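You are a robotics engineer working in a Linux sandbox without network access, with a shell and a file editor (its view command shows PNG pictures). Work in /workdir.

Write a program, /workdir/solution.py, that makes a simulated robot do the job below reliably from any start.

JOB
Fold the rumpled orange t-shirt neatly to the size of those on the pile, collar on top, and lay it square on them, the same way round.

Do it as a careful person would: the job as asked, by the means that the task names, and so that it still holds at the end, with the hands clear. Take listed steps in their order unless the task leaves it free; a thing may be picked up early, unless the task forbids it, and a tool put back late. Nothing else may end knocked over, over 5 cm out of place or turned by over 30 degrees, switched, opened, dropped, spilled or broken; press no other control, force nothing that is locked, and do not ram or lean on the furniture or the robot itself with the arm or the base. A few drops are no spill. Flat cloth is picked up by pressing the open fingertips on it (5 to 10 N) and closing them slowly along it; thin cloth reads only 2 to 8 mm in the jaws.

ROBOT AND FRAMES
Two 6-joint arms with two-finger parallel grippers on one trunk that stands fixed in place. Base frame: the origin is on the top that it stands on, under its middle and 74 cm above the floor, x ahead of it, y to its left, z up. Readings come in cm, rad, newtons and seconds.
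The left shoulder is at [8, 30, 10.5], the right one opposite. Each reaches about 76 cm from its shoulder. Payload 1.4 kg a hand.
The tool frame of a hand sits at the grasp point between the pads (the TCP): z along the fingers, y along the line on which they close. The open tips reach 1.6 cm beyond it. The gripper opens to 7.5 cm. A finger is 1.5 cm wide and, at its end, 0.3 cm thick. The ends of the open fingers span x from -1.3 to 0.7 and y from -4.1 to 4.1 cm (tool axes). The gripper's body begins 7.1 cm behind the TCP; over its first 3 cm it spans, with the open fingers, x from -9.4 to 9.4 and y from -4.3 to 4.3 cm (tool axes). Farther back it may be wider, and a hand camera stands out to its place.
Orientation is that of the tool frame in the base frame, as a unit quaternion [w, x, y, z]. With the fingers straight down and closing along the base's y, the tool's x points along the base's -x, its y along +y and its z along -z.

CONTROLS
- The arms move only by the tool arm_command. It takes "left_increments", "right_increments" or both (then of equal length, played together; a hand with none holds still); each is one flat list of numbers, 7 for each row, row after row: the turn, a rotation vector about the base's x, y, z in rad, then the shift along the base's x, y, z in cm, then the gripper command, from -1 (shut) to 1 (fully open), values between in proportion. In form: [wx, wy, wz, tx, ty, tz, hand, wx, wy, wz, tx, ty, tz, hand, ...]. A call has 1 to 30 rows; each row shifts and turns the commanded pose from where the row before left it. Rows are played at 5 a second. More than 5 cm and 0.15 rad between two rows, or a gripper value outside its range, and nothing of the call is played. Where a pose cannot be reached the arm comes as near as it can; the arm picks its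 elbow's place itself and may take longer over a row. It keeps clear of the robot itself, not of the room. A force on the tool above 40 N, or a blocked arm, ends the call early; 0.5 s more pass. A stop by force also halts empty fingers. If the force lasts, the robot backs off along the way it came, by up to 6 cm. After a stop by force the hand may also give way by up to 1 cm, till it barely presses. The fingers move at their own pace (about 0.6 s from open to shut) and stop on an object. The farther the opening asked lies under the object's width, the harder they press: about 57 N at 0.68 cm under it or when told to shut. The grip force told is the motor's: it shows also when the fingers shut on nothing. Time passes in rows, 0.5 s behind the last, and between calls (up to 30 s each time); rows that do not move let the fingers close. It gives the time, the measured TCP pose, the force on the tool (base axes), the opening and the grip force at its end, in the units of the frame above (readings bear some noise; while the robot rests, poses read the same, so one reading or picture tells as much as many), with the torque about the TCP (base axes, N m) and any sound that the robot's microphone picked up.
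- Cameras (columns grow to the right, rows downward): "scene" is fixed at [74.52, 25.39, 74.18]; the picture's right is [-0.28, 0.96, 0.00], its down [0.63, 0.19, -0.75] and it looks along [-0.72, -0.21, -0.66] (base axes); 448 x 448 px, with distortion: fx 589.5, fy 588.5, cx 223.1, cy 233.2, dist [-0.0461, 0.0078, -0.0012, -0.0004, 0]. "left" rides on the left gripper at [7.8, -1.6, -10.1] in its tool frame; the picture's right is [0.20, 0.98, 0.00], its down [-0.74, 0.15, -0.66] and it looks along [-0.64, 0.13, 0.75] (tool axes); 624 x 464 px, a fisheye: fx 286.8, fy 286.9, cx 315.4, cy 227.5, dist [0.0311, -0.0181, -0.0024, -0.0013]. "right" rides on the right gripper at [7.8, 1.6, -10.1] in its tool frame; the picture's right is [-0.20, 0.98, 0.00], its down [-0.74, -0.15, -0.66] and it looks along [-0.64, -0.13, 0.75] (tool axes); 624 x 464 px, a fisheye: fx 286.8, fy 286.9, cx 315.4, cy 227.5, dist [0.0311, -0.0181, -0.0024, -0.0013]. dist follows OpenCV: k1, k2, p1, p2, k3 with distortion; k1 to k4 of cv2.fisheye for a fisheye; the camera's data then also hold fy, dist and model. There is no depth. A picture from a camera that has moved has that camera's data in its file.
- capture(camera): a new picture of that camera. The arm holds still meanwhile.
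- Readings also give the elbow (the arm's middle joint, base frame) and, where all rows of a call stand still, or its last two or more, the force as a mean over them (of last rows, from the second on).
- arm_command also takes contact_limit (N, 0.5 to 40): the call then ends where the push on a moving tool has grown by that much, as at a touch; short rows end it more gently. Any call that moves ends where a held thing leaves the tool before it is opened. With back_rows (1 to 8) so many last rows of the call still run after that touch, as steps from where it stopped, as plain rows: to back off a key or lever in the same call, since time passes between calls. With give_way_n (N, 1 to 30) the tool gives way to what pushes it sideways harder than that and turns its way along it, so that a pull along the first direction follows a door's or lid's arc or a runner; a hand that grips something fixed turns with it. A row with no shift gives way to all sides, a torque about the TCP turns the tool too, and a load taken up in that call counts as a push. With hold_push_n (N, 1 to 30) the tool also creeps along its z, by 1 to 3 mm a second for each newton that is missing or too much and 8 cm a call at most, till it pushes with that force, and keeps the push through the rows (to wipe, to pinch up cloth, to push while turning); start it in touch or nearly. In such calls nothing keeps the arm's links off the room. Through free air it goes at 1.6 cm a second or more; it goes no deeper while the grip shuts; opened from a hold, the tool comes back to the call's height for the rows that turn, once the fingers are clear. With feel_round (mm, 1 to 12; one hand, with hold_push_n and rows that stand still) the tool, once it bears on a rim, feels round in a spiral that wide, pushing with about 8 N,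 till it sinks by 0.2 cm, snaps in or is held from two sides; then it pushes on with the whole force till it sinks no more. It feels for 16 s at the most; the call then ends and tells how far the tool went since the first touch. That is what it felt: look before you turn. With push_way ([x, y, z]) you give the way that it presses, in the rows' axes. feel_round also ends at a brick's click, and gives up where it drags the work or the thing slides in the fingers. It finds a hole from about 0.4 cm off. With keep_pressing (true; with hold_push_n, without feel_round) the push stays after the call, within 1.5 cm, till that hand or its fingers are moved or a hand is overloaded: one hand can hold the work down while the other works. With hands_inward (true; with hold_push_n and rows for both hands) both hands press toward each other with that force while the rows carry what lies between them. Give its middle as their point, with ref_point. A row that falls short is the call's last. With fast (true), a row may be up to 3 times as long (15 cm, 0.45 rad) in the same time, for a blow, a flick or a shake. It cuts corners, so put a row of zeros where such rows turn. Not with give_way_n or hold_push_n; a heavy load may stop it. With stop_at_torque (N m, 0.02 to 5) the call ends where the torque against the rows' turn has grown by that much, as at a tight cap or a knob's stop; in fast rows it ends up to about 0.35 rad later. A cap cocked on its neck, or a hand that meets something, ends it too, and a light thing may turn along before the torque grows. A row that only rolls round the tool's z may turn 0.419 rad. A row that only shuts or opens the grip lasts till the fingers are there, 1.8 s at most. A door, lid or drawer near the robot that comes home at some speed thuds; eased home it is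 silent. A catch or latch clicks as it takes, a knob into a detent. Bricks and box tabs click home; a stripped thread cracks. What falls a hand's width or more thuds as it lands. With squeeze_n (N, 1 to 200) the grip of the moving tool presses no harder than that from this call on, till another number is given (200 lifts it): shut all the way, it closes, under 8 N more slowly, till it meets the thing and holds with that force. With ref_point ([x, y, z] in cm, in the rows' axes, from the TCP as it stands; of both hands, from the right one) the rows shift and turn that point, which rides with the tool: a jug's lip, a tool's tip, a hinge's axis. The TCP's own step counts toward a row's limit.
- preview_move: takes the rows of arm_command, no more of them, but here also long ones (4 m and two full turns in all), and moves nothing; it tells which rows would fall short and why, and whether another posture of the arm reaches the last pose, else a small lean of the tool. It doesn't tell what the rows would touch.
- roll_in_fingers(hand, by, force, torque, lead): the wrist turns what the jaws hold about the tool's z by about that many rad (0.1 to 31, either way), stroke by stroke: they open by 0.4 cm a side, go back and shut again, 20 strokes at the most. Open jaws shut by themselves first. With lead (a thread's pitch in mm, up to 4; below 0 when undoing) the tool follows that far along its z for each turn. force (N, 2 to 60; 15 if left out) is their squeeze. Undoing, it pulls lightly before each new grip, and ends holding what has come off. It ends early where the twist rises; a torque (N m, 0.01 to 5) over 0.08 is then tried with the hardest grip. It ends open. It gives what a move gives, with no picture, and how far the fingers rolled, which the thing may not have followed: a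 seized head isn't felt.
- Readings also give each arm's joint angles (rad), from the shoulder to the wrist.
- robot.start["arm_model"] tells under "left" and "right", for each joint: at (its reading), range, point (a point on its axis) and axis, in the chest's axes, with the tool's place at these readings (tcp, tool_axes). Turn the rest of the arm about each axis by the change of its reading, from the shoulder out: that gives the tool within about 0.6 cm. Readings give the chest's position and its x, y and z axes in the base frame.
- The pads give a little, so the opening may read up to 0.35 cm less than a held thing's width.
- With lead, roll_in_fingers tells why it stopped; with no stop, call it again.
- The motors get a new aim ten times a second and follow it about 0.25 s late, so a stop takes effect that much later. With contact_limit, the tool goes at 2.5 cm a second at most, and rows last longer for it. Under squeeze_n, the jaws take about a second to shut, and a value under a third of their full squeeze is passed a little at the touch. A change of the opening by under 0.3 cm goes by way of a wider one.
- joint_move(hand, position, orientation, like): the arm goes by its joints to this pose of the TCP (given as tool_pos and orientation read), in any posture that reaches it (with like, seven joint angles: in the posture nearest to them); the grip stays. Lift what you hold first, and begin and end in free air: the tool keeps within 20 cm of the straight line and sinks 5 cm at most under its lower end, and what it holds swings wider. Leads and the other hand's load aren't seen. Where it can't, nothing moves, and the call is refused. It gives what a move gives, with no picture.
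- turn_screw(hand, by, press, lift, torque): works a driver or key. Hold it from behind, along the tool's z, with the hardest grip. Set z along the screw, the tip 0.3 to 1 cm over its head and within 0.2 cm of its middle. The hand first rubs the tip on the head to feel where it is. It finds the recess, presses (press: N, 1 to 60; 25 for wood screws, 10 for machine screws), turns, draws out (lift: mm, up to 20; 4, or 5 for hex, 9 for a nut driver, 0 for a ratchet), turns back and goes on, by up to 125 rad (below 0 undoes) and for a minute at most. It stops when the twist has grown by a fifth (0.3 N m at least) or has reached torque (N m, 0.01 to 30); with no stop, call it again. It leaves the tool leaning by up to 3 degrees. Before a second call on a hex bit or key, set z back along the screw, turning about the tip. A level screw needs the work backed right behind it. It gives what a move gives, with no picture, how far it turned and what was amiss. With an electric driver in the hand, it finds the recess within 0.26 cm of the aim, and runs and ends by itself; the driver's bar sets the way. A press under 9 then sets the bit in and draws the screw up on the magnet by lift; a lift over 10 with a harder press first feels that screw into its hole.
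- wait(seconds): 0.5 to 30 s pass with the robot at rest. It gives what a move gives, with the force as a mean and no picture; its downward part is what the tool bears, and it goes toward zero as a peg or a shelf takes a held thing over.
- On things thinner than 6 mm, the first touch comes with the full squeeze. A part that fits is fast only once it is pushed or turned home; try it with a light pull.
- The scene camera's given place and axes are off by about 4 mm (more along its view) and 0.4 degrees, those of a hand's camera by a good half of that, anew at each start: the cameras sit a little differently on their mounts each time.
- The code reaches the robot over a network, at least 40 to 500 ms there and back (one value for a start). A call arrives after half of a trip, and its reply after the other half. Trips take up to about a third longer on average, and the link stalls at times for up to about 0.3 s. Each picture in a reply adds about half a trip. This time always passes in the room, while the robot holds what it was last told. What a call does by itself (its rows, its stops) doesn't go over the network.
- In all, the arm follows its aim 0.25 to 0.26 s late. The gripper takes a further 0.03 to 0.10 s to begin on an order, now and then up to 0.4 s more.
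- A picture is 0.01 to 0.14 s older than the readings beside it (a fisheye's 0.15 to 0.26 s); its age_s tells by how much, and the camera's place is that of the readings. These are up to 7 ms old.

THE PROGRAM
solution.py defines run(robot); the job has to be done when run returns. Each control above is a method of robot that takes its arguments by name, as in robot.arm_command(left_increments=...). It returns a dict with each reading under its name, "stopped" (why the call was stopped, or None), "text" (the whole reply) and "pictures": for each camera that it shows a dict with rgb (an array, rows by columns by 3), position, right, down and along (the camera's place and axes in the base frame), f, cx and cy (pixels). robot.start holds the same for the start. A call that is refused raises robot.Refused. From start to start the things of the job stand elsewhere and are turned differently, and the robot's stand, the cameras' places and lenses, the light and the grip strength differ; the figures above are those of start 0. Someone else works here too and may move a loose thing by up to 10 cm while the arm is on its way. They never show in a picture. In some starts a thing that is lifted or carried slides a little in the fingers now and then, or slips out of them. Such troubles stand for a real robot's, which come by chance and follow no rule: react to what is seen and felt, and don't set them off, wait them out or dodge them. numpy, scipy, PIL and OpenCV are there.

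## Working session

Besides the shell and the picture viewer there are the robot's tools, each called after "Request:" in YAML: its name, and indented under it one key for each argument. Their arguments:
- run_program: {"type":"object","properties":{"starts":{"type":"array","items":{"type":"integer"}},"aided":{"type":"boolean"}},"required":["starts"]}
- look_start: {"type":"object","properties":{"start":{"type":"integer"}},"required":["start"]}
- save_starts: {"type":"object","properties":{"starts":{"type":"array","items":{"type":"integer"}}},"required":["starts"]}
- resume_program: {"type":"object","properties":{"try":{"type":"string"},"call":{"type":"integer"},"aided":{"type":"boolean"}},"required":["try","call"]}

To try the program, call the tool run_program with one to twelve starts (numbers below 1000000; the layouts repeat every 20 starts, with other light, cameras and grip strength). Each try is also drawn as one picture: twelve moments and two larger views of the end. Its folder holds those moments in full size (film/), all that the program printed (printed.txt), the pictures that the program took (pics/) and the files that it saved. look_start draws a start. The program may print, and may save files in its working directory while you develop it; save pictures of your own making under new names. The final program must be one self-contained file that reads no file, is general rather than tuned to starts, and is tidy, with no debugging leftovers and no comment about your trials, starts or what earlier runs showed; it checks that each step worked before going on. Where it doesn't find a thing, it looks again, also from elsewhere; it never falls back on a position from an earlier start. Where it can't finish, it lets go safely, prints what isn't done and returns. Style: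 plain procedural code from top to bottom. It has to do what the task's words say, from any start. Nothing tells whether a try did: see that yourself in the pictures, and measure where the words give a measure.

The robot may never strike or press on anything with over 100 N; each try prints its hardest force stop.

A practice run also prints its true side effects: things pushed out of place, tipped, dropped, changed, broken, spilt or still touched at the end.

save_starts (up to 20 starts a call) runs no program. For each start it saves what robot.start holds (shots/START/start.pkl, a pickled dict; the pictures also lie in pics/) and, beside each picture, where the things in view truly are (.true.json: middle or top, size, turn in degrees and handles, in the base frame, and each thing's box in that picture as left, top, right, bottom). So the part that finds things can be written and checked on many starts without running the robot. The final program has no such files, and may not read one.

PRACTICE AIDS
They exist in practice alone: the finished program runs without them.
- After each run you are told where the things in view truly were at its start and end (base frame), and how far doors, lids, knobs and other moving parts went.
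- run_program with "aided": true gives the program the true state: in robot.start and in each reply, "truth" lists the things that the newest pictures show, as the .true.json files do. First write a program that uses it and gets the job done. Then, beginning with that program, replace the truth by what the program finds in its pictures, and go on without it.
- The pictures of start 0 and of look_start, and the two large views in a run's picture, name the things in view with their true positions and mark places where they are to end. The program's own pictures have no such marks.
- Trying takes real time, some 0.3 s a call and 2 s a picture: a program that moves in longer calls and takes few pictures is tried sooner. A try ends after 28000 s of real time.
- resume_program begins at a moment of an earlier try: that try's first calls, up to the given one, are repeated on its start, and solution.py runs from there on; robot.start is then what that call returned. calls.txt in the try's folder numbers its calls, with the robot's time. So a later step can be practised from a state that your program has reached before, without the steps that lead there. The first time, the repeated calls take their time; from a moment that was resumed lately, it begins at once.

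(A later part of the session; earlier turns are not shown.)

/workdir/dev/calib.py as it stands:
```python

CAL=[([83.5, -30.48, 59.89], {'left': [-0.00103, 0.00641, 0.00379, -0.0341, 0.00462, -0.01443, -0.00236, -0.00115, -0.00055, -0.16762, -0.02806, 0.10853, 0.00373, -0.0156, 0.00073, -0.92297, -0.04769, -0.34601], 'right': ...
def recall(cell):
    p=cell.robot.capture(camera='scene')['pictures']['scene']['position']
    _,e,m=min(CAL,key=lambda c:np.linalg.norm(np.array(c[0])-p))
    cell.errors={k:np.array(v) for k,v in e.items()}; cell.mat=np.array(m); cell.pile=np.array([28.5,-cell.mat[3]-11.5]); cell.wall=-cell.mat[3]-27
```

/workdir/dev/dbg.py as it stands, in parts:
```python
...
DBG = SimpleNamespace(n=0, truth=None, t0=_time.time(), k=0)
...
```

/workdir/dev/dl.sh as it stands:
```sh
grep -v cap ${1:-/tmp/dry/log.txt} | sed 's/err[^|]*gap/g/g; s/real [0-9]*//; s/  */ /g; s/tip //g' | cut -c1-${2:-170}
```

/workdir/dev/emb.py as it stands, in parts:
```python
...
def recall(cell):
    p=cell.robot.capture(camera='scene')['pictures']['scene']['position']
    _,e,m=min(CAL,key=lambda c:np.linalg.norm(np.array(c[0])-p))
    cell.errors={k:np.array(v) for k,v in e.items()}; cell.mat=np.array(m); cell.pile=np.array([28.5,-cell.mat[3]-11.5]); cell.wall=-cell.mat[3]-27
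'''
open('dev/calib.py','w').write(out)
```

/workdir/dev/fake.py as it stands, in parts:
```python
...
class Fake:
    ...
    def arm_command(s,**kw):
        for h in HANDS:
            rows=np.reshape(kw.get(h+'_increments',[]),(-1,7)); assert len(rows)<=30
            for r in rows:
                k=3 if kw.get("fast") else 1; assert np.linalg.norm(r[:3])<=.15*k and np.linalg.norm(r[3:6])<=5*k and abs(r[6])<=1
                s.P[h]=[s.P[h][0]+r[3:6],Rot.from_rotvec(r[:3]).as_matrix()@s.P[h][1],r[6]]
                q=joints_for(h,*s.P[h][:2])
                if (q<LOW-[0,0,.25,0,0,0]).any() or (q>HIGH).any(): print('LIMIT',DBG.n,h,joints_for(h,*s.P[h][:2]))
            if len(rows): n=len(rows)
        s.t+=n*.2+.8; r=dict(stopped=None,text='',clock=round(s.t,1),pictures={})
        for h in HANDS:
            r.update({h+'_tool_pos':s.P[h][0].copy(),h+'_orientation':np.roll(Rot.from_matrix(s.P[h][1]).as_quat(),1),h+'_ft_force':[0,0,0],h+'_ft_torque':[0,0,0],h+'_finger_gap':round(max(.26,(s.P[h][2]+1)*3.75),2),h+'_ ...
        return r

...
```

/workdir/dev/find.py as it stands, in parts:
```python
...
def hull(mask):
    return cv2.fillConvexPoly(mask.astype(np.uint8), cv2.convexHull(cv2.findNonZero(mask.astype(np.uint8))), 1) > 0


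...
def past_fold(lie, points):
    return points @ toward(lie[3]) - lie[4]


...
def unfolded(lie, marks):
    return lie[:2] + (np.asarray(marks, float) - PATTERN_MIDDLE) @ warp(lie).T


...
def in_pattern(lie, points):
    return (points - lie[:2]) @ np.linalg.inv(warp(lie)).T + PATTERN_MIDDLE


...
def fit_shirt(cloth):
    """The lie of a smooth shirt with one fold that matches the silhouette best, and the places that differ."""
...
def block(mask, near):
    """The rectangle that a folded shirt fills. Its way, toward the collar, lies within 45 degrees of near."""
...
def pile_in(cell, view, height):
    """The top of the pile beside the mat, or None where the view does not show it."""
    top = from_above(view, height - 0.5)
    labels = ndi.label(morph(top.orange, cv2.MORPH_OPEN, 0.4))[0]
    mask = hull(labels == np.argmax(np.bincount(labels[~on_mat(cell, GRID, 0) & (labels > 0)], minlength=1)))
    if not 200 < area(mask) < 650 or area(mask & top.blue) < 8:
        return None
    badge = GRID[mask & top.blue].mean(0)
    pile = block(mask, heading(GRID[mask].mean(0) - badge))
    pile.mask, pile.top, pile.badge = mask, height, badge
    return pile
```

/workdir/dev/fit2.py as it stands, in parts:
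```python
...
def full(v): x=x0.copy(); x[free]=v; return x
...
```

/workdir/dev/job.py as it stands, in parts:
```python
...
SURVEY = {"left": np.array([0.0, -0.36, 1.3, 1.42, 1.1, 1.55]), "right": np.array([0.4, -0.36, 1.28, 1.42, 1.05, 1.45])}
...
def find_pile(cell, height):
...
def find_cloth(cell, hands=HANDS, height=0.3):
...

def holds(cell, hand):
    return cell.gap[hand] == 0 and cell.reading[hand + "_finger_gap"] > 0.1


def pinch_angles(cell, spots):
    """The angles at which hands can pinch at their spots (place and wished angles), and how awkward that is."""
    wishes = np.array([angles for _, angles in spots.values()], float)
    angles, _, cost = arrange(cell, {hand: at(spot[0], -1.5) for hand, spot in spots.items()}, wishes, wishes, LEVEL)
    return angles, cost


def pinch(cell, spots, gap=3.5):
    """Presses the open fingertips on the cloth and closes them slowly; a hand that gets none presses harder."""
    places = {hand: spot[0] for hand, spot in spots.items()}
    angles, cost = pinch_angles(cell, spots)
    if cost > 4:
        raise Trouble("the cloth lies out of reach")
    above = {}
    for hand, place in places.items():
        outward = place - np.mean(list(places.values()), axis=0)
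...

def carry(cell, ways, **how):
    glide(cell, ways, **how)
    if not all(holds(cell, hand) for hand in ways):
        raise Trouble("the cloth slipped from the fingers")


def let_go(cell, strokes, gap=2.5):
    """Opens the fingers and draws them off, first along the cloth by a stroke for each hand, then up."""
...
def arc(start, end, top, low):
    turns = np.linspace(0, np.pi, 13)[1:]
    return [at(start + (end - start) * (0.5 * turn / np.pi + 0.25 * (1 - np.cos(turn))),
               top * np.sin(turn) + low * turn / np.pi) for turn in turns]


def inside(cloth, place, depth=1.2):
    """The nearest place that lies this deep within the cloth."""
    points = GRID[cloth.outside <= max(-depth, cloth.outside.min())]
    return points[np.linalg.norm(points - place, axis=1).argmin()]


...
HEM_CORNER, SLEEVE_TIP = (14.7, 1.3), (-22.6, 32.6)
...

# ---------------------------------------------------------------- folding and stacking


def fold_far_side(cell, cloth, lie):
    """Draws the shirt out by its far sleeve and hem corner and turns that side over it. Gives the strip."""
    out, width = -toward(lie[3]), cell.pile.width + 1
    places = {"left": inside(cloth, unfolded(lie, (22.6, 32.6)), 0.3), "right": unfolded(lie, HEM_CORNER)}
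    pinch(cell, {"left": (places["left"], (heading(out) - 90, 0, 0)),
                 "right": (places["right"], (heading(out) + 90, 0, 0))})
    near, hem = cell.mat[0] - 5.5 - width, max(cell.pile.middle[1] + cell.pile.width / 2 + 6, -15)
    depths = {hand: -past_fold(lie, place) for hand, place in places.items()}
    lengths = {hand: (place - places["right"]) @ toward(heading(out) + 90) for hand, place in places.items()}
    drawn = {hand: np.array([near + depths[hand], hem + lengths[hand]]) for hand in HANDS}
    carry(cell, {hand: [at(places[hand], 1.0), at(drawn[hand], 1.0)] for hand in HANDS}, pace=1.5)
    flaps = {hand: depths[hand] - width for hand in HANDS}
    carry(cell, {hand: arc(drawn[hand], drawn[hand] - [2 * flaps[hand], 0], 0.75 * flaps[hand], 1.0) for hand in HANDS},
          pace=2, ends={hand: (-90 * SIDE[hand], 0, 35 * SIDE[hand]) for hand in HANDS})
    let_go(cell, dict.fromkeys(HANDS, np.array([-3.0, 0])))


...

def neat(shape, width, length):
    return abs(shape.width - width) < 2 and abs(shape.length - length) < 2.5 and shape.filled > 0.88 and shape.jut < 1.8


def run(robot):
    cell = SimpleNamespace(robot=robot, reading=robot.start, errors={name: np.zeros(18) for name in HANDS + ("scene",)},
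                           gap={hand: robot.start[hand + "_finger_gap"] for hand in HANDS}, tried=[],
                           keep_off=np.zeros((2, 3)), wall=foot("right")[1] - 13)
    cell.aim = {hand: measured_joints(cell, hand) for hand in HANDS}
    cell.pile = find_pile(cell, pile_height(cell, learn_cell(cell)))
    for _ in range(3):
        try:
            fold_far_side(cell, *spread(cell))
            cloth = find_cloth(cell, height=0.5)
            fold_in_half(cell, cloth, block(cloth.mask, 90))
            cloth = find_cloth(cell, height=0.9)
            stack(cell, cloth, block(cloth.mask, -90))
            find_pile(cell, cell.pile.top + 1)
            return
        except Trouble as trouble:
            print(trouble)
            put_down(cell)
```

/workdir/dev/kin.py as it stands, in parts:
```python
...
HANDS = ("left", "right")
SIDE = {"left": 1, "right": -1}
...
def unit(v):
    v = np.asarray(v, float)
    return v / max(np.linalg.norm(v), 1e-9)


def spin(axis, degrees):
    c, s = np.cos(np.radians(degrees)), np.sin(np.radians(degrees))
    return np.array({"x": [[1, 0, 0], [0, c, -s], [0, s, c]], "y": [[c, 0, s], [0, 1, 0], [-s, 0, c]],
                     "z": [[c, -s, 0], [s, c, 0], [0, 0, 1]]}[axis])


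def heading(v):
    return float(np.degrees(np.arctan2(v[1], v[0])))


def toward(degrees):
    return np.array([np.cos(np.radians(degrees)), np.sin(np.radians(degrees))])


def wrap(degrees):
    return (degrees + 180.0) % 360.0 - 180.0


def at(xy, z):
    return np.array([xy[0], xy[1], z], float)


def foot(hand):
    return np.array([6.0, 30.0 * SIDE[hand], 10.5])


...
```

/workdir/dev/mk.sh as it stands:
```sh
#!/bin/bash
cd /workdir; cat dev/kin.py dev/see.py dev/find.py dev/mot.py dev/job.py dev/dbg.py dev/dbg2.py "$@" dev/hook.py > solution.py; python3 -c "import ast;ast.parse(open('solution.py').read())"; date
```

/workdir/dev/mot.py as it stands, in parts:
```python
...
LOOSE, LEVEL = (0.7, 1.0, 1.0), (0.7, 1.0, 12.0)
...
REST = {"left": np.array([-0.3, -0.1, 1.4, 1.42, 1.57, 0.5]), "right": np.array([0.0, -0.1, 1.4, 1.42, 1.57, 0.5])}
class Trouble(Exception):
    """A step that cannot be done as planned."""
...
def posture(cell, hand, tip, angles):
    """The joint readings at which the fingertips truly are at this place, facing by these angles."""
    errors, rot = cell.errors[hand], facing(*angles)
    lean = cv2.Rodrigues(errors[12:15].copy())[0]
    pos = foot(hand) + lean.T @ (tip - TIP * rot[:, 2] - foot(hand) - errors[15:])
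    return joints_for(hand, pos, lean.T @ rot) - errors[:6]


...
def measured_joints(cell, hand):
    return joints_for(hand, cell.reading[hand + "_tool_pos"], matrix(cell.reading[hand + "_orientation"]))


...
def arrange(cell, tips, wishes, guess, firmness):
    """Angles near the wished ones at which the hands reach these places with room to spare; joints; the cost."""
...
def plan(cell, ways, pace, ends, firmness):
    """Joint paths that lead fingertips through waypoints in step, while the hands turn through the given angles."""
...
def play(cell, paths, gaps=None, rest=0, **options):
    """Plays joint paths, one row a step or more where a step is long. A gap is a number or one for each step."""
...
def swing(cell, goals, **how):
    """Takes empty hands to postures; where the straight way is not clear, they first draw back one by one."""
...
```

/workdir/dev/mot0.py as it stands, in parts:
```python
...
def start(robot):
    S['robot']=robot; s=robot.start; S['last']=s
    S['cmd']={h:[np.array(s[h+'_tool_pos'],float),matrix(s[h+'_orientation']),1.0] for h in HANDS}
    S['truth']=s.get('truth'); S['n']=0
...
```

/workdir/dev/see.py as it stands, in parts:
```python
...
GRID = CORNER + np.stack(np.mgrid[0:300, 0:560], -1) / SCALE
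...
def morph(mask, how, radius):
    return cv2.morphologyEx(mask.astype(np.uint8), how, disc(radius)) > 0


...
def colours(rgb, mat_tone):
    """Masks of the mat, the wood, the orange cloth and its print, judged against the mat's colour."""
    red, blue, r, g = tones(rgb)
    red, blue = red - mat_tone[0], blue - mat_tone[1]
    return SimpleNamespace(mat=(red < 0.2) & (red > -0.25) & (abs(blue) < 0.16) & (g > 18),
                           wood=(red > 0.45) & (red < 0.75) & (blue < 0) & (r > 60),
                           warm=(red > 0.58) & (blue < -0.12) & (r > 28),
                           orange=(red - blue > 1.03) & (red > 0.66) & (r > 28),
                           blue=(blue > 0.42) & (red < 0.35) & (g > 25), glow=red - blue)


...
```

View /workdir/pics/t.png

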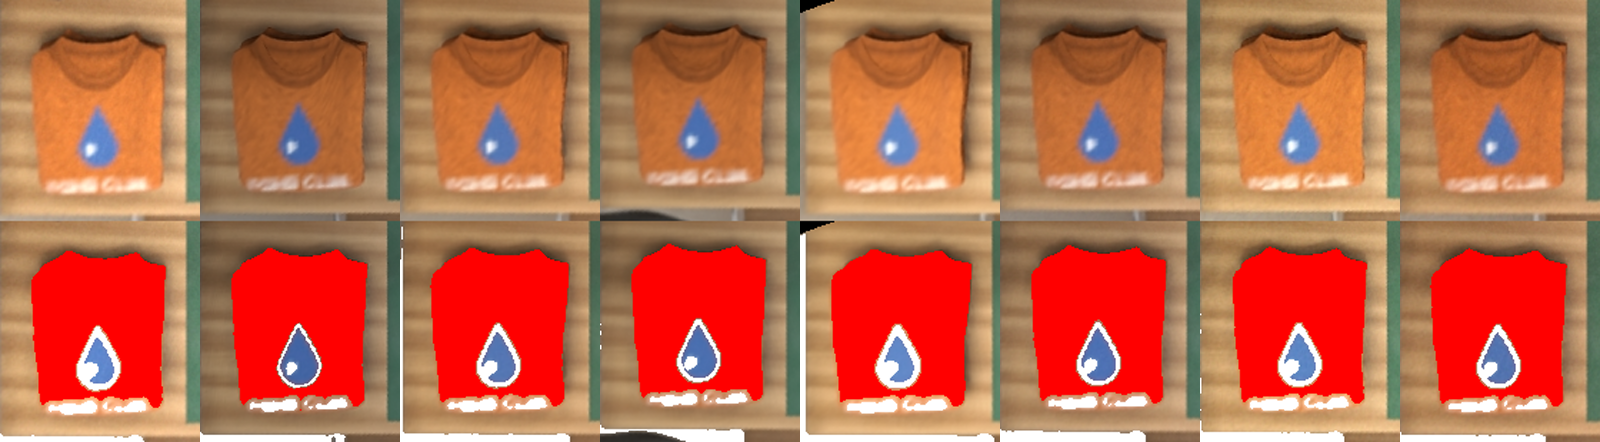

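```bash
cd /workdir; cp dev/job.py dev/job18.py; python3 - <<'E'
import re
def sub(f,a,b):
    s=open(f).read(); assert s.count(a)==1,(f,a,s.count(a)); open(f,'w').write(s.replace(a,b))
sub('dev/see.py','''blue=(blue > 0.42) & (red < 0.35) & (g > 25), glow=red - blue)''','''blue=(blue > 0.42) & (red < 0.35) & (g > 25), pale=(blue > -0.02) & (r > 120),
                           glow=red - blue)''')
sub('dev/find.py','''    badge = GRID[mask & top.blue].mean(0)
    pile =''','''    mask = hull(mask | top.pale & morph(mask, cv2.MORPH_DILATE, 1.6))
    badge = GRID[mask & top.blue].mean(0)
    pile =''')
s=open('dev/job.py').read()
a=s.index('def pinch(cell'); b=s.index('def carry(')
s=s[:a]+'''def pinch(cell, spots, gap=3.5, press=0.0, least=0.1):
    """Presses the open fingertips on the cloth and closes them slowly; a hand that gets too little presses harder."""
    places = {hand: spot[0] for hand, spot in spots.items()}
    angles, cost = pinch_angles(cell, spots)
    if cost > 4:
        raise Trouble("the cloth lies out of reach")
    above = {}
    for hand, place in places.items():
        outward = place - np.mean(list(places.values()), axis=0)
        above[hand] = at(place + (unit(outward) + [0, 2 * SIDE[hand]]) * np.clip(10 - np.linalg.norm(outward), 0, 2)
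                         * (len(places) - 1), 9)
    swing(cell, arrange(cell, above, angles, angles, LOOSE)[1], gaps=dict.fromkeys(places, gap))
    angles = dict(zip(places, angles))
    lead = plan(cell, {hand: [at(place, 6), at(place, 4)] for hand, place in places.items()}, 2.5, angles, LOOSE)
    closing = np.linspace(gap, 0, int(gap) + 2)
    for harder in (0, 0.6, 1.2):
        paths, gaps = {}, {}
        for hand in lead:
            depth = 0.55 + 0.035 * np.linalg.norm(places[hand] - foot(hand)[:2]) + press + harder
            gaps[hand] = np.r_[np.full(len(lead[hand]) + 4, gap), closing]
            heights = np.r_[1.8, 0.5, -depth / 2, -depth, np.linspace(0, 0.24, len(closing)) - depth]
            heights += gaps[hand][-len(heights):] / 2 * abs(toward(angles[hand][2])[1])
            paths[hand] = lead[hand] + [posture(cell, hand, at(places[hand], z), angles[hand]) for z in heights]
        for _ in range(3):
            try:
                play(cell, paths, gaps)
                break
            except Trouble:
                paths, gaps = {hand: path[-1:] * 2 for hand, path in paths.items()}, dict.fromkeys(paths, 0)
        lead = {hand: path[-1:] * 2 for hand, path in lead.items() if not holds(cell, hand, least)}
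        if not lead:
            return
    raise Trouble("the fingers get no hold of the cloth")


'''+s[b:]
s=s.replace('''def holds(cell, hand):
    return cell.gap[hand] == 0 and cell.reading[hand + "_finger_gap"] > 0.1''','''def holds(cell, hand, least=0.1):
    return cell.gap[hand] == 0 and cell.reading[hand + "_finger_gap"] > least''')
a=s.index('def fold_far_side'); b=s.index('def neat(')
s=s[:a]+'''CUFF, CUFF_CORNER = (22.4, 31.0), (24.6, 33.2)


def fetch_cuff(cell, cloth, lie):
    """Draws the far sleeve in from the table's edge till its cuff lies on the mat. Gives a place on the cuff."""
    out, over = -toward(lie[3]), unfolded(lie, CUFF_CORNER)[0] + 1 - cell.mat[0]
    if over > 0:
        place = inside(cloth, unfolded(lie, (17, 32)), 2)
        swing(cell, {"right": REST["right"]})
        pinch(cell, {"left": (place, (heading(out) - 90, 0, 0))})
        carry(cell, {"left": [at(place, 1), at(place - (over + 0.5) * out, 1)]}, pace=1.5)
        let_go(cell, {"left": np.zeros(2)})
        cloth = find_cloth(cell)
    sleeve = cloth.rim[in_pattern(lie, cloth.rim)[:, 1] > 24]
    corner = sleeve[(sleeve @ toward(heading(out) + 15)).argmax()]
    return inside(cloth, corner + unfolded(lie, CUFF) - unfolded(lie, CUFF_CORNER), 0.9)


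def fold_far_side(cell, cloth, lie):
    """Draws the shirt out by its far cuff and hem corner and turns that side over it."""
    out, width = -toward(lie[3]), cell.pile.width
    places = {"left": fetch_cuff(cell, cloth, lie), "right": unfolded(lie, HEM_CORNER)}
    pinch(cell, {"left": (places["left"], (heading(out) - 110, 0, 0)),
                 "right": (places["right"], (heading(out) + 90, 0, 0))})
    near, hem = cell.mat[0] - 4.5 - width, max(cell.pile.middle[1] + cell.pile.width / 2 + 6, -15)
    smooth = dict(zip(HANDS, unfolded(lie, [CUFF, HEM_CORNER])))
    depths = {hand: -past_fold(lie, place) for hand, place in smooth.items()}
    lengths = {hand: (place - smooth["right"]) @ toward(heading(out) + 90) for hand, place in smooth.items()}
    drawn = {hand: np.array([near + depths[hand], hem + lengths[hand]]) for hand in HANDS}
    carry(cell, {hand: [at(places[hand], 1.0), at(smooth[hand], 1.0), at(drawn[hand], 1.0)] for hand in HANDS}, pace=1.5)
    flaps = {hand: depths[hand] - width for hand in HANDS}
    carry(cell, {hand: arc(drawn[hand], drawn[hand] - [2 * flaps[hand], 0], 0.75 * flaps[hand], 1.0) for hand in HANDS},
          pace=2, ends={"left": (-70, 0, 35), "right": (90, 0, -35)})
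    let_go(cell, dict.fromkeys(HANDS, np.array([-3.0, 0])))


def fold_in_half(cell, cloth, strip):
    """Takes the strip by its shoulders and turns its upper half over onto the lower one."""
    points, spots = GRID[cloth.outside < -1.3], {}
    for hand in HANDS:
        corner = points[(points @ (0.8 * strip.way - SIDE[hand] * strip.side)).argmax()]
        spots[hand] = (corner, (heading(strip.way) - 90 - 45 * SIDE[hand], 20, 0))
    pinch(cell, spots, gap=5)
    crease = (GRID[cloth.mask] @ strip.way).max() - cell.pile.length + 1.5
    ways = {}
    for hand, (corner, _) in spots.items():
        reach = corner @ strip.way - crease
        ways[hand] = arc(corner, corner - 2 * reach * strip.way, 0.72 * reach, 1.8)
    carry(cell, ways, pace=2.2, ends={"left": (-30, 10, 25), "right": (30, 25, 25)})
    let_go(cell, dict.fromkeys(HANDS, -3 * strip.way), gap=2)


def stack(cell, cloth, packet):
    """Takes the folded shirt by its side edges near the collar and drapes it on the pile, the folded end first."""
    pile, reach, spots = cell.pile, packet.length - 6, {}
    held = packet.middle + (reach - packet.length / 2) * packet.way
    for hand in HANDS:
        edge = inside(cloth, held - SIDE[hand] * packet.width / 2 * packet.side, 2.5)
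        spots[hand] = (edge, (heading(packet.side) - 90 * SIDE[hand], 10, 22))
    pinch(cell, spots, gap=7, press=0.6, least=0.5)

    def stations(*steps):
        return {hand: [at(middle, z) + spin("z", turned) @ at(edge - held + 0.4 * SIDE[hand] * packet.side, 0)
                       for middle, z, turned in steps] for hand, (edge, _) in spots.items()}

    turn, high = wrap(heading(pile.way) - heading(packet.way)), pile.top + reach + 5
    goal = pile.middle + (reach - packet.length / 2) * pile.way
    first, last = held - (reach - 6) * packet.way, goal - (reach + 1.5) * pile.way
    ends = {hand: (heading(pile.side) - 90 * SIDE[hand], 0, 22) for hand in HANDS}
    carry(cell, stations((held, 3, 0), (first, high, 0)), pace=2.5)
    carry(cell, stations(*((first + share * (last - first), high, share * turn) for share in np.linspace(0, 1, 7))),
          pace=2, ends=ends, rest=2)
    carry(cell, stations((last, high - 2, turn), (goal - pile.way, pile.top + 4, turn), (goal, pile.top + 1.8, turn)),
          pace=1.2, ends=ends)
    let_go(cell, {hand: -2 * SIDE[hand] * pile.side for hand in HANDS}, gap=3)


'''+s[b:]
s=s.replace('''            cloth = find_cloth(cell, height=0.9)
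            stack(cell, cloth, block(cloth.mask, -90))''','''            cloth = find_cloth(cell, height=1.5)
            stack(cell, cloth, block(hull(cloth.mask), -90))''')
s=s.replace("folding and stacking\n\n\nCUFF","folding and stacking\n\nCUFF")
open('dev/job.py','w').write(s)
sub('dev/emb.py','''; cell.pile=np.array([28.5,-cell.mat[3]-11.5]); cell.wall=-cell.mat[3]-27
''','''
def new_cell(robot):
    cell = SimpleNamespace(robot=robot, reading=robot.start, gap={hand: robot.start[hand + "_finger_gap"] for hand in HANDS}, tried=[], keep_off=np.zeros((2, 3)), wall=foot("right")[1] - 13)
    robot.cell=cell; cell.aim = {hand: measured_joints(cell, hand) for hand in HANDS}; recall(cell); DBG.limit=2000
    cell.pile=find_pile(cell,3.4); return cell
''')
E
python3 dev/emb.py 018_start{0,1,2,3,5,7,8,13}; dev/mk.sh; python3 dev/fake.py 0; dev/dl.sh | sed -n '/== fold_far/,$p'
```

```text
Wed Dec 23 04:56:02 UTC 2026
the fingers get no hold of the cloth
FAILED
0 ok 422 s 196 calls
== fold_far_side 87
# 88 t 165.0 rows 7 | r [ 34.3 -27.9 24.1] [-31 21 12] g 0.3 
pinch [array([39.8, 14.2])] [[-96.0, 0.0, 0.0]] 0.0
# 89 t 170.6 rows 24 | l [39.8 14.2 9. ] [-96 0 0] g 3.5 
# 90 t 173.6 rows 11 | l [39.8 14.2 -1.6] [-96 0 0] g 0.26 
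# 91 t 175.6 rows 6 | l [33.7 14.9 1. ] [-96 0 0] g 0.26 
# 92 t 177.0 rows 3 | l [33.7 14.9 1.2] [-96 0 0] g 2.5 
# 93 t 179.0 rows 6 | l [33.7 14.9 8.7] [-96 0 0] g 2.5 
# 94 t 184.8 rows 25 | l [30.1 17.8 39.1] [ 69 -18 -48] g 0.3 | r [22.5 -9.1 39.8] [-40 -15 51] g 0.3 
cloth 1114 printed 0.0
pinch [array([39.2, 17. ]), array([ 33.94, -15.92])] [[-116.0, 0.0, 0.0], [84.0, 0.0, 0.0]] 0.0
# 98 t 190.8 rows 26 | l [39.2 17. 9. ] [-116 0 0] g 3.5 | r [ 33.9 -15.9 9. ] [84 0 0] g 3.5 
# 99 t 193.8 rows 11 | l [39.2 17. -1.6] [-116 0 0] g 0.26 | r [ 33.9 -15.9 -1.4] [84 0 0] g 0.26 
# 100 t 197.4 rows 14 | l [51.5 17.5 1. ] [-116 0 0] g 0.26 | r [ 43.6 -12. 1. ] [84 0 0] g 0.26 
# 101 t 201.6 rows 17 | l [25.3 17.5 1. ] [-70 0 35] g 0.26 | r [ 33.2 -12. 1. ] [ 90 0 -35] g 0.26 
# 102 t 203.0 rows 3 | l [24.1 17.5 1.2] [-69 -2 35] g 2.5 | r [ 32. -12. 1.2] [ 90 1 -34] g 2.5 
# 103 t 205.4 rows 8 | l [21.1 17.5 8.7] [-70 -2 35] g 2.5 | r [ 29. -12. 8.7] [ 90 1 -34] g 2.5 
# 104 t 211.0 rows 24 | l [30.1 17.8 39.1] [ 69 -18 -48] g 0.3 | r [22.5 -9.1 39.8] [-40 -15 51] g 0.3 
cloth 805 printed 0.0
block [27.47 8.19] 90.25 [42.91 18.75 1. 0.01]
== fold_in_half 107
pinch [array([35.2, 28. ]), array([19.6, 28.2])] [[-46.0, 23.0, -0.0], [68.0, 31.0, 1.0]] 0.38
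# 108 t 215.0 rows 16 | l [37.2 32. 9. ] [-46 23 0] g 5.0 | r [17.6 24.2 9. ] [68 31 1] g 5.0 
ROOM -1.2 [((30, 4), -1.2), ((30, 4), 0.1)]
# 109 t 218.6 rows 14 | l [35.2 28. -1.3] [-46 23 0] g 0.26 | r [19.6 28.2 -2.4] [68 31 1] g 0.26 
# 110 t 224.4 rows 25 | l [ 35.4 -11.9 1.8] [-36 18 9] g 0.26 | r [ 19.8 -12.3 1.8] [20 25 24] g 0.26 
# 111 t 225.8 rows 3 | l [ 35.4 -12.9 2. ] [-37 20 8] g 2.0 | r [ 19.8 -13.3 2. ] [17 24 23] g 2.0 
# 112 t 228.2 rows 8 | l [ 35.4 -15.9 9.5] [-41 31 4] g 2.0 | r [ 19.8 -16.3 9.5] [16 24 22] g 2.0 
# 113 t 232.4 rows 17 | l [30.1 17.8 39.1] [ 69 -18 -48] g 0.3 | r [22.5 -9.1 39.8] [-40 -15 51] g 0.3 
cloth 398 printed 28.72
block [27.41 -2.41] -90.25 [21.68 18.4 1.01 0.03]
== stack 116
pinch [array([20.6, -7.2]), array([34. , -7.2])] [[-90.0, 10.0, 22.0], [90.0, 10.0, 22.0]] 0.0
# 117 t 237.8 rows 23 | l [18.6 -3.2 9. ] [-90 10 22] g 7.0 | r [ 36. -11.2 9. ] [84 15 13] g 7.0 
ROOM 0.4 [((11, 4), 0.4)]
# 118 t 241.8 rows 16 | l [20.6 -7.2 -2.3] [-90 10 22] g 0.26 | r [34. -7.2 -2.2] [90 10 22] g 0.26 
ROOM 0.4 [((11, 4), 0.4)]
# 119 t 245.8 rows 16 | l [20.6 -7.2 -2.9] [-90 10 22] g 0.26 | r [34. -7.2 -2.8] [90 10 22] g 0.26 
ROOM 0.4 [((11, 4), 0.4)]
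# 120 t 249.8 rows 16 | l [20.6 -7.2 -3.5] [-90 10 22] g 0.26 | r [34. -7.2 -3.4] [90 10 22] g 0.26 
== put_down 120
# 121 t 251.2 rows 3 | l [20.6 -7.2 -3.3] [-90 10 22] g 4.0 
# 122 t 253.2 rows 6 | l [20.6 -7.2 4.2] [-94 14 25] g 4.0 
ROOM -1.4 [((11, 5), -0.3), ((11, 5), -0.4), ((11, 6), -1.4), ((11, 7), -0.2)]
# 123 t 257.4 rows 17 | l [33.7 36.3 24.1] [ 48 21 -12] g 4.0 
# 124 t 258.4 rows 1 | l [33.7 36.3 24.1] [ 48 21 -12] g 4.0 
# 125 t 259.8 rows 3 | r [34. -7.2 -3.2] [90 10 22] g 4.0 
# 126 t 261.8 rows 6 | r [34. -7.2 4.3] [88 11 20] g 4.0 
# 127 t 265.8 rows 16 | r [ 34.3 -27.9 24.1] [-31 21 12] g 4.0 
== spread 127
# 128 t 268.4 rows 9 | l [30.1 17.8 39.1] [ 69 -18 -48] g 0.3 | r [22.5 -9.1 39.8] [-40 -15 51] g 0.3 
cloth 416 printed 28.64
== shake_out 131
pinch [array([19.8, 6.4])] [[-30.0, 0.0, 0.0]] 0.0
# 132 t 272.4 rows 16 | l [19.8 6.4 9. ] [-30 0 0] g 3.5 
# 133 t 275.4 rows 11 | l [19.8 6.4 -1.3] [-30 0 0] g 0.26 
# 134 t 279.6 rows 17 | l [33.9 -2.1 53. ] [-50 88 0] g 0.26 
# 135 t 281.8 rows 7 | l [33.9 -2.1 53. ] [-50 88 0] g 0.26 
# 136 t 285.8 rows 16 | l [28.9 34.9 6. ] [-80 10 0] g 0.26 
# 137 t 287.0 rows 2 | r [22.5 -9.1 39.8] [-40 -15 51] g 0.3 
cloth 401 printed 0.0
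pinch [array([32.4, -7.6])] [[95.0, 0.0, 0.0]] 0.0
# 140 t 291.8 rows 20 | r [32.4 -7.6 9. ] [95 0 0] g 3.5 
# 141 t 294.8 rows 11 | r [32.4 -7.6 -1.5] [95 0 0] g 0.26 
== hang_and_lay 141
# 142 t 298.4 rows 14 | l [53.9 29.3 36. ] [-91 0 49] g 0.26 | r [ 53.9 -13. 36. ] [ 97 0 -56] g 0.26 
# 143 t 299.8 rows 3 | l [53.9 33.3 36. ] [-91 0 49] g 0.26 | r [ 53.9 -13. 36. ] [ 97 0 -56] g 0.26 
# 144 t 301.0 rows 2 | l [53.9 36.3 36. ] [-91 0 49] g 0.26 | r [ 53.9 -13. 36. ] [ 97 0 -56] g 0.26 
# 145 t 302.2 rows 2 | l [53.9 39.3 36. ] [-91 0 49] g 0.26 | r [ 53.9 -13. 36. ] [ 97 0 -56] g 0.26 
# 146 t 303.4 rows 2 | l [53.9 41. 36. ] [-91 -1 49] g 0.26 | r [ 53.9 -13. 36. ] [ 97 0 -56] g 0.26 
# 147 t 307.4 rows 16 | l [24.9 41. 3. ] [-86 -1 25] g 0.26 | r [ 24.9 -13. 3. ] [ 90 0 -25] g 0.26 
# 148 t 310.0 rows 9 | l [16.5 39.9 1. ] [-66 -4 -3] g 0.26 | r [ 10. -13. 1.] [80 -6 -6] g 0.26 
# 149 t 311.4 rows 3 | l [16.5 39.9 1.2] [-66 -4 -3] g 2.5 | r [ 10. -13. 1.2] [80 -6 -6] g 2.5 
# 150 t 313.4 rows 6 | l [16.5 39.9 8.7] [-66 -4 -3] g 2.5 | r [ 10. -13. 8.7] [80 -6 -6] g 2.5 
# 151 t 318.4 rows 21 | l [30.1 17.8 39.1] [ 69 -18 -48] g 0.3 | r [22.5 -9.1 39.8] [-40 -15 51] g 0.3 
cloth 1034 printed 21.36
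fit [ 22.19 13.29 86.48 172.99 -11.13 -0.1 -0.39 -0.01] 0 creases [29.24 -6.69]
hold (6, {'left': (array([18.2, 35.8]), (-58.86102756302115, 0, 0)), 'right': (array([41.4, -2.6]), (121.13897243697885, 0, 0))}, np.float64(52.192709926640966))
pinch [array([18.2, 35.8]), array([41.4, -2.6])] [[-54.0, -4.0, -0.0], [121.0, 0.0, 0.0]] 0.01
# 155 t 323.8 rows 23 | l [18.2 35.8 9. ] [-54 -4 0] g 3.5 | r [41.4 -2.6 9. ] [122 0 -4] g 3.5 
# 156 t 326.8 rows 11 | l [18.2 35.8 -0.8] [-54 -4 0] g 0.26 | r [41.4 -2.6 -1.9] [121 0 0] g 0.26 
== hang_and_lay 156
# 157 t 330.8 rows 16 | l [53.9 30.9 36. ] [-91 0 49] g 0.26 | r [ 53.9 -13. 36. ] [ 97 0 -56] g 0.26 
# 158 t 332.2 rows 3 | l [53.9 34.9 36. ] [-91 0 49] g 0.26 | r [ 53.9 -13. 36. ] [ 97 0 -56] g 0.26 
# 159 t 333.4 rows 2 | l [53.9 37.9 36. ] [-91 0 49] g 0.26 | r [ 53.9 -13. 36. ] [ 97 0 -56] g 0.26 
# 160 t 334.6 rows 2 | l [53.9 39.2 36. ] [-91 -1 49] g 0.26 | r [ 53.9 -13. 36. ] [ 97 0 -56] g 0.26 
# 161 t 338.6 rows 16 | l [24.9 39.2 3. ] [-90 0 25] g 0.26 | r [ 24.9 -13. 3. ] [ 90 0 -25] g 0.26 
# 162 t 341.2 rows 9 | l [16.5 38.1 1. ] [-70 -2 -8] g 0.26 | r [ 10. -13. 1.] [80 -6 -6] g 0.26 
# 163 t 342.6 rows 3 | l [16.5 38.1 1.2] [-70 -2 -8] g 2.5 | r [ 10. -13. 1.2] [80 -6 -6] g 2.5 
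# 164 t 344.6 rows 6 | l [16.5 38.1 8.7] [-68 -3 -3] g 2.5 | r [ 10. -13. 8.7] [80 -6 -6] g 2.5 
# 165 t 349.8 rows 22 | l [30.1 17.8 39.1] [ 69 -18 -48] g 0.3 | r [22.5 -9.1 39.8] [-40 -15 51] g 0.3 
cloth 1008 printed 0.0
fit [ 19.18 11.92 302.75 172.73 -11.16 -0.23 -0.26 -0.44] 0 creases [-8.86 18.54]
hold (0, {'left': (array([39.2, 12.2]), (-141.49934627965456, 0, 0)), 'right': (array([12.8, -8.8]), (38.50065372034543, 0, 0))}, np.float64(38.400000000000006))
pinch [array([39.2, 12.2]), array([12.8, -8.8])] [[-141.0, 0.0, 0.0], [39.0, 0.0, 0.0]] 0.0
# 169 t 356.4 rows 29 | l [39.2 12.2 9. ] [-141 0 0] g 3.5 | r [12.8 -8.8 9. ] [39 0 0] g 3.5 
# 170 t 359.4 rows 11 | l [39.2 12.2 -1.6] [-141 0 0] g 0.26 | r [12.8 -8.8 -1.1] [39 0 0] g 0.26 
== hang_and_lay 170
# 171 t 363.8 rows 18 | l [53.9 19.7 36. ] [-94 0 52] g 0.26 | r [ 53.9 -13. 36. ] [ 97 0 -56] g 0.26 
# 172 t 365.2 rows 3 | l [53.9 23.7 36. ] [-94 0 52] g 0.26 | r [ 53.9 -13. 36. ] [ 97 0 -56] g 0.26 
# 173 t 366.4 rows 2 | l [53.9 25.4 36. ] [-94 0 52] g 0.26 | r [ 53.9 -13. 36. ] [ 97 0 -56] g 0.26 
# 174 t 370.4 rows 16 | l [24.9 25.4 3. ] [-90 0 25] g 0.26 | r [ 24.9 -13. 3. ] [ 90 0 -25] g 0.26 
# 175 t 373.0 rows 9 | l [14.2 24.5 1. ] [-93 -13 -14] g 0.26 | r [ 10. -13. 1.] [81 -7 -5] g 0.26 
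# 176 t 374.4 rows 3 | l [14.2 24.5 1.2] [-93 -13 -14] g 2.5 | r [ 10. -13. 1.2] [81 -7 -5] g 2.5 
# 177 t 376.8 rows 8 | l [14.2 24.5 8.7] [-78 -14 -2] g 2.5 | r [ 10. -13. 8.7] [81 -7 -5] g 2.5 
# 178 t 382.2 rows 23 | l [30.1 17.8 39.1] [ 69 -18 -48] g 0.3 | r [22.5 -9.1 39.8] [-40 -15 51] g 0.3 
cloth 1213 printed 28.6
fit [ 23.92 7.62 0.58 173.56 -10.98 -0.1 -0.05 -0.41] 0 creases [14.38 9.97]
hold (0, {'left': (array([34.4, 24.8]), (-89.39049342332481, 0, 0)), 'right': (array([ 34.8, -12.8]), (90.60950657667519, 0, 0))}, np.float64(38.400000000000006))
pinch [array([34.4, 24.8]), array([ 34.8, -12.8])] [[-89.0, 0.0, 0.0], [91.0, 0.0, 0.0]] 0.0
# 182 t 387.6 rows 23 | l [34.4 24.8 9. ] [-89 0 0] g 3.5 | r [ 34.8 -12.8 9. ] [91 0 0] g 3.5 
# 183 t 390.6 rows 11 | l [34.4 24.8 -1.3] [-89 0 0] g 0.26 | r [ 34.8 -12.8 -1.5] [91 0 0] g 0.26 
== hang_and_lay 183
# 184 t 394.0 rows 13 | l [53.9 23.6 36. ] [-92 0 51] g 0.26 | r [ 53.9 -13. 36. ] [ 97 0 -56] g 0.26 
# 185 t 395.2 rows 2 | l [53.9 25.4 36. ] [-92 0 51] g 0.26 | r [ 53.9 -13. 36. ] [ 97 0 -56] g 0.26 
# 186 t 399.2 rows 16 | l [24.9 25.4 3. ] [-90 0 25] g 0.26 | r [ 24.9 -13. 3. ] [ 90 0 -25] g 0.26 
# 187 t 401.8 rows 9 | l [14.2 24.5 1. ] [-93 -13 -14] g 0.26 | r [ 10. -13. 1.] [81 -7 -5] g 0.26 
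# 188 t 403.2 rows 3 | l [14.2 24.5 1.2] [-93 -13 -14] g 2.5 | r [ 10. -13. 1.2] [81 -7 -5] g 2.5 
# 189 t 405.6 rows 8 | l [14.2 24.5 8.7] [-78 -14 -2] g 2.5 | r [ 10. -13. 8.7] [81 -7 -5] g 2.5 
# 190 t 411.0 rows 23 | l [30.1 17.8 39.1] [ 69 -18 -48] g 0.3 | r [22.5 -9.1 39.8] [-40 -15 51] g 0.3 
cloth 1114 printed 0.0
fit [ 21.77 6.34 353.21 173.6 -10.99 -0. 0.09 -0.19] 0 creases [ 9.81 10.05]
== fold_far_side 193
# 194 t 413.2 rows 7 | r [ 34.3 -27.9 24.1] [-31 21 12] g 0.3 
pinch [array([39.8, 14.2])] [[-96.0, 0.0, 0.0]] 0.0
# 195 t 418.8 rows 24 | l [39.8 14.2 9. ] [-96 0 0] g 3.5 
# 196 t 421.8 rows 11 | l [39.8 14.2 -1.6] [-96 0 0] g 0.26 
Traceback (most recent call last):
 File "/workdir/solution.py", line 1135, in _
 try: old(Spy(robot))
 ~~~^^^^^^^^^^^^
 File "/workdir/solution.py", line 1034, in run
 fold_far_side(cell, *spread(cell))
 ~~~~~~~~~~~~~^^^^^^^^^^^^^^^^^^^^^
 File "/workdir/solution.py", line 1095, in <lambda>
 old=globals()[name]; globals()[name]=lambda *a,**k:f(old,*a,**k)
 ~^^^^^^^^^^^^
 File "/workdir/dev/fake.py", line 56, in _
 old(cell,*a); f=cell.robot.robot; y=aimed_tip(cell,'right')[1]-1.3; ST.y=y; paint(cell,(abs(f.X-27.5)<9.5)&(abs(f.Y-y-21.5)<21.5))
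 ~~~^^^^^^^^^
 File "/workdir/solution.py", line 1095, in <lambda>
 old=globals()[name]; globals()[name]=lambda *a,**k:f(old,*a,**k)
 ~^^^^^^^^^^^^
 File "/workdir/solution.py", line 1132, in <lambda>
 _hook(_n)(lambda old,*a,_n=_n,**k:(log('==',_n,DBG.n),old(*a,**k))[1])
 ~~~^^^^^^^^
 File "/workdir/solution.py", line 966, in fold_far_side
 places = {"left": fetch_cuff(cell, cloth, lie), "right": unfolded(lie, HEM_CORNER)}
 ~~~~~~~~~~^^^^^^^^^^^^^^^^^^
 File "/workdir/solution.py", line 955, in fetch_cuff
 carry(cell, {"left": [at(place, 1), at(place - (over + 0.5) * out, 1)]}, pace=1.5)
 ~~~~~^^^^^^^^^^^^^^^^^^^^^^^^^^^^^^^^^^^^^^^^^^^^^^^^^^^^^^^^^^^^^^^^^^^^^^^^^^^^^
 File "/workdir/solution.py", line 775, in carry
 glide(cell, ways, **how)
 ~~~~~^^^^^^^^^^^^^^^^^^^
 File "/workdir/solution.py", line 663, in glide
 play(cell, plan(cell, ways, pace, ends or {}, firmness), **how)
 ~~~~^^^^^^^^^^^^^^^^^^^^^^^^^^^^^^^^^^^^^^^^^^^^^^^^^^^^^^^^^^^
 File "/workdir/solution.py", line 1095, in <lambda>
 old=globals()[name]; globals()[name]=lambda *a,**k:f(old,*a,**k)
 ~^^^^^^^^^^^^
 File "/workdir/solution.py", line 1102, in _
 if cell.reading['clock']>DBG.limit: raise RuntimeError('time')
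 ^^^^^^^^^^^^^^^^^^^^^^^^^^
RuntimeError: time
```

```bash
cd /workdir; sed -i 's/max(.26,/max(.6,/' dev/fake.py; python3 dev/fake.py 0; dev/dl.sh | sed -n '/== stack/,$p' | head -20;  python3 dev/fake.py 5; dev/dl.sh | sed -n '/== stack/,$p' | head -20
cat > dev/e10.py <<'E'

def run(robot):
    cell=new_cell(robot)
    cloth=find_cloth(cell); lie,bad=fit_shirt(cloth)
    fold_far_side(cell,cloth,lie)
    cloth = find_cloth(cell, height=0.5)
    fold_in_half(cell, cloth, block(cloth.mask, 90))
    cloth = find_cloth(cell, height=1.5)
    stack(cell, cloth, block(hull(cloth.mask), -90))
    swing(cell,SURVEY); find_pile(cell, cell.pile.top + 2)
E
```

```text
0 ok 267 s 126 calls
== stack 116
pinch [array([20.6, -7.2]), array([34. , -7.2])] [[-90.0, 10.0, 22.0], [90.0, 10.0, 22.0]] 0.0
# 117 t 237.8 rows 23 | l [18.6 -3.2 9. ] [-90 10 22] g 7.0 | r [ 36. -11.2 9. ] [84 15 13] g 7.0 
ROOM 0.4 [((11, 4), 0.4)]
# 118 t 241.8 rows 16 | l [20.6 -7.2 -2.3] [-90 10 22] g 0.6 | r [34. -7.2 -2.2] [90 10 22] g 0.6 
# 119 t 244.8 rows 11 | l [21. 2.5 20.7] [-90 10 22] g 0.6 | r [33.6 2.5 20.7] [72 31 10] g 0.6 
# 120 t 250.0 rows 22 | l [ 41.1 -21.3 20.7] [-169 -6 43] g 0.6 | r [ 41.1 -33.9 20.7] [-9 19 10] g 0.6 
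# 121 t 255.2 rows 22 | l [ 23.9 -21.3 1.8] [-180 0 22] g 0.6 | r [ 24. -33.9 1.8] [ 8 -3 10] g 0.6 
# 122 t 256.6 rows 3 | l [ 23.9 -19.8 2. ] [-180 0 22] g 3.0 | r [ 24. -35.4 2. ] [ 9 -3 6] g 3.0 
# 123 t 258.8 rows 7 | l [ 23.9 -17.8 9.5] [-180 0 22] g 3.0 | r [ 24. -37.4 9.5] [13 -5 1] g 3.0 
# 124 t 265.6 rows 30 | l [30.7 16.3 37.4] [ 58 -9 -48] g 0.6 | r [23.4 -9.2 34.9] [-39 5 43] g 0.6 
# 125 t 267.0 rows 3 | l [30.1 17.8 39.1] [ 69 -18 -48] g 0.6 | r [21.8 -8.2 37.1] [-40 0 46] g 0.6 
block [ 28.3 -27.3] 179.9413050116595 [22.71 18.94 0.99 -0.05]
pile 1.0 [ 32.78 -27.29]
5 ok 271 s 126 calls
== stack 116
pinch [array([ 20.4, -10.2]), array([ 34. , -10.2])] [[-94.0, 15.0, 22.0], [89.0, 12.0, 22.0]] 0.02
# 117 t 241.0 rows 22 | l [18.4 -6.2 9. ] [-94 15 22] g 7.0 | r [ 36. -14.2 9. ] [83 15 13] g 7.0 
# 118 t 245.0 rows 16 | l [ 20.4 -10.2 -2.4] [-94 15 22] g 0.6 | r [ 34. -10.2 -2.1] [89 12 22] g 0.6 
# 119 t 248.0 rows 11 | l [20.8 -0.3 20.9] [-94 15 22] g 0.6 | r [33.6 -0.3 20.9] [72 30 10] g 0.6 
# 120 t 253.8 rows 25 | l [ 41.2 -31.5 20.9] [-172 -11 62] g 0.6 | r [ 41.1 -44.3 20.9] [-11 22 5] g 0.6 
# 121 t 259.2 rows 23 | l [ 23.9 -31.4 1.8] [173 4 32] g 0.6 | r [ 23.7 -44.2 1.8] [12 -5 5] g 0.6 
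# 122 t 260.6 rows 3 | l [ 23.9 -29.9 2. ] [173 4 32] g 3.0 | r [ 23.7 -45.7 2. ] [14 -7 1] g 3.0 
# 123 t 262.8 rows 7 | l [ 23.9 -27.9 9.5] [173 4 32] g 3.0 | r [ 23.7 -47.7 9.5] [18 -9 -4] g 3.0 
# 124 t 269.6 rows 30 | l [30.6 16.9 38.5] [ 63 -13 -49] g 0.6 | r [23. -8.8 35.9] [-40 3 45] g 0.6 
# 125 t 270.8 rows 2 | l [30.1 17.8 39.1] [ 69 -18 -48] g 0.6 | r [21.8 -8.2 37.1] [-40 0 46] g 0.6 
block [ 28.3 -37.2] 179.96133595708312 [22.71 18.74 0.99 -0.05]
pile 1.0 [ 32.78 -37.19]
```

```bash
cd /workdir; dev/mk.sh dev/calib.py dev/e10.py
```

```text
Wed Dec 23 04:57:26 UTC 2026
```

Request:
resume_program:
  try: "018_start1"
  call: 98
  aided: true

```text
start 1: the program ran to its end; ended at 339 s after 42 calls; force stops 2, the hardest at 40 N; side effects: club tee is still touched; picture: runs/019_start1/film.png
truly, at the start (base frame, cm): orange t-shirt middle [23.8, 15.3, 2.4], its own corners (two of the hem, then the upper outer ends) [[23.1, 18.2, 0.1], [21.9, 16.0, 0.1], [26.2, 10.4, 0.1], [15.7, 16.7, 0.7]], the middle of its top edge [29.9, 15.3, 1.0], 23% lying open; folded orange t-shirt middle [28.5, -27.5, 3.1], turned 91.0 degrees; folded orange t-shirt middle [27.5, -27.9, 1.0], turned 89.0 degrees; cool pack middle [36.2, 50.5, 0.8], turned -179.0 degrees; test strip box middle [24.2, 50.7, 0.9], turned 178.0 degrees; blue mailer left inner wall middle [27.6, 61.5, 0.2], turned to 0.0 degrees (shut 90.0, open 0.0); blue mailer left wall top middle [27.6, 65.1, 0.2], turned to 0.0 degrees (shut 90.0, open 0.0); blue mailer left front ear middle [37.0, 69.8, 0.2], turned to -0.0 degrees (shut 90.0, open 0.0); blue mailer left outer wall middle [27.6, 68.8, 0.2], turned to 0.0 degrees (shut 90.0, open 0.0)
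truly, at the end (base frame, cm): orange t-shirt middle [29.7, -3.5, 1.3], its own corners (two of the hem, then the upper outer ends) [[34.7, -12.3, 1.1], [27.3, -12.0, 0.7], [34.6, -5.7, 1.4], [26.3, -0.5, 0.5]], the middle of its top edge [33.8, -13.7, 0.3], 26% lying open; folded orange t-shirt middle [28.5, -27.5, 3.1], turned 91.0 degrees; folded orange t-shirt middle [27.5, -27.9, 1.0], turned 89.0 degrees; clothes peg middle [-22.0, -1.0, 0.9], turned -70.0 degrees
truly, parts that move: blue mailer left inner wall turns from 90 (shut) to 0 (open) degrees: 0 at the start, 0 to 0 on the way, 0 at the end; blue mailer left wall top turns from 90 (shut) to 0 (open) degrees: 0 at the start, 0 to 0 on the way, 0 at the end; blue mailer left front ear turns from 90 (shut) to 0 (open) degrees: -0 at the start, -0 to -0 on the way, -0 at the end; blue mailer left outer wall turns from 90 (shut) to 0 (open) degrees: 0 at the start, 0 to 0 on the way, 0 at the end; blue mailer left back ear turns from 90 (shut) to 0 (open) degrees: 0 at the start, 0 to 0 on the way, 0 at the end
FAILED
```

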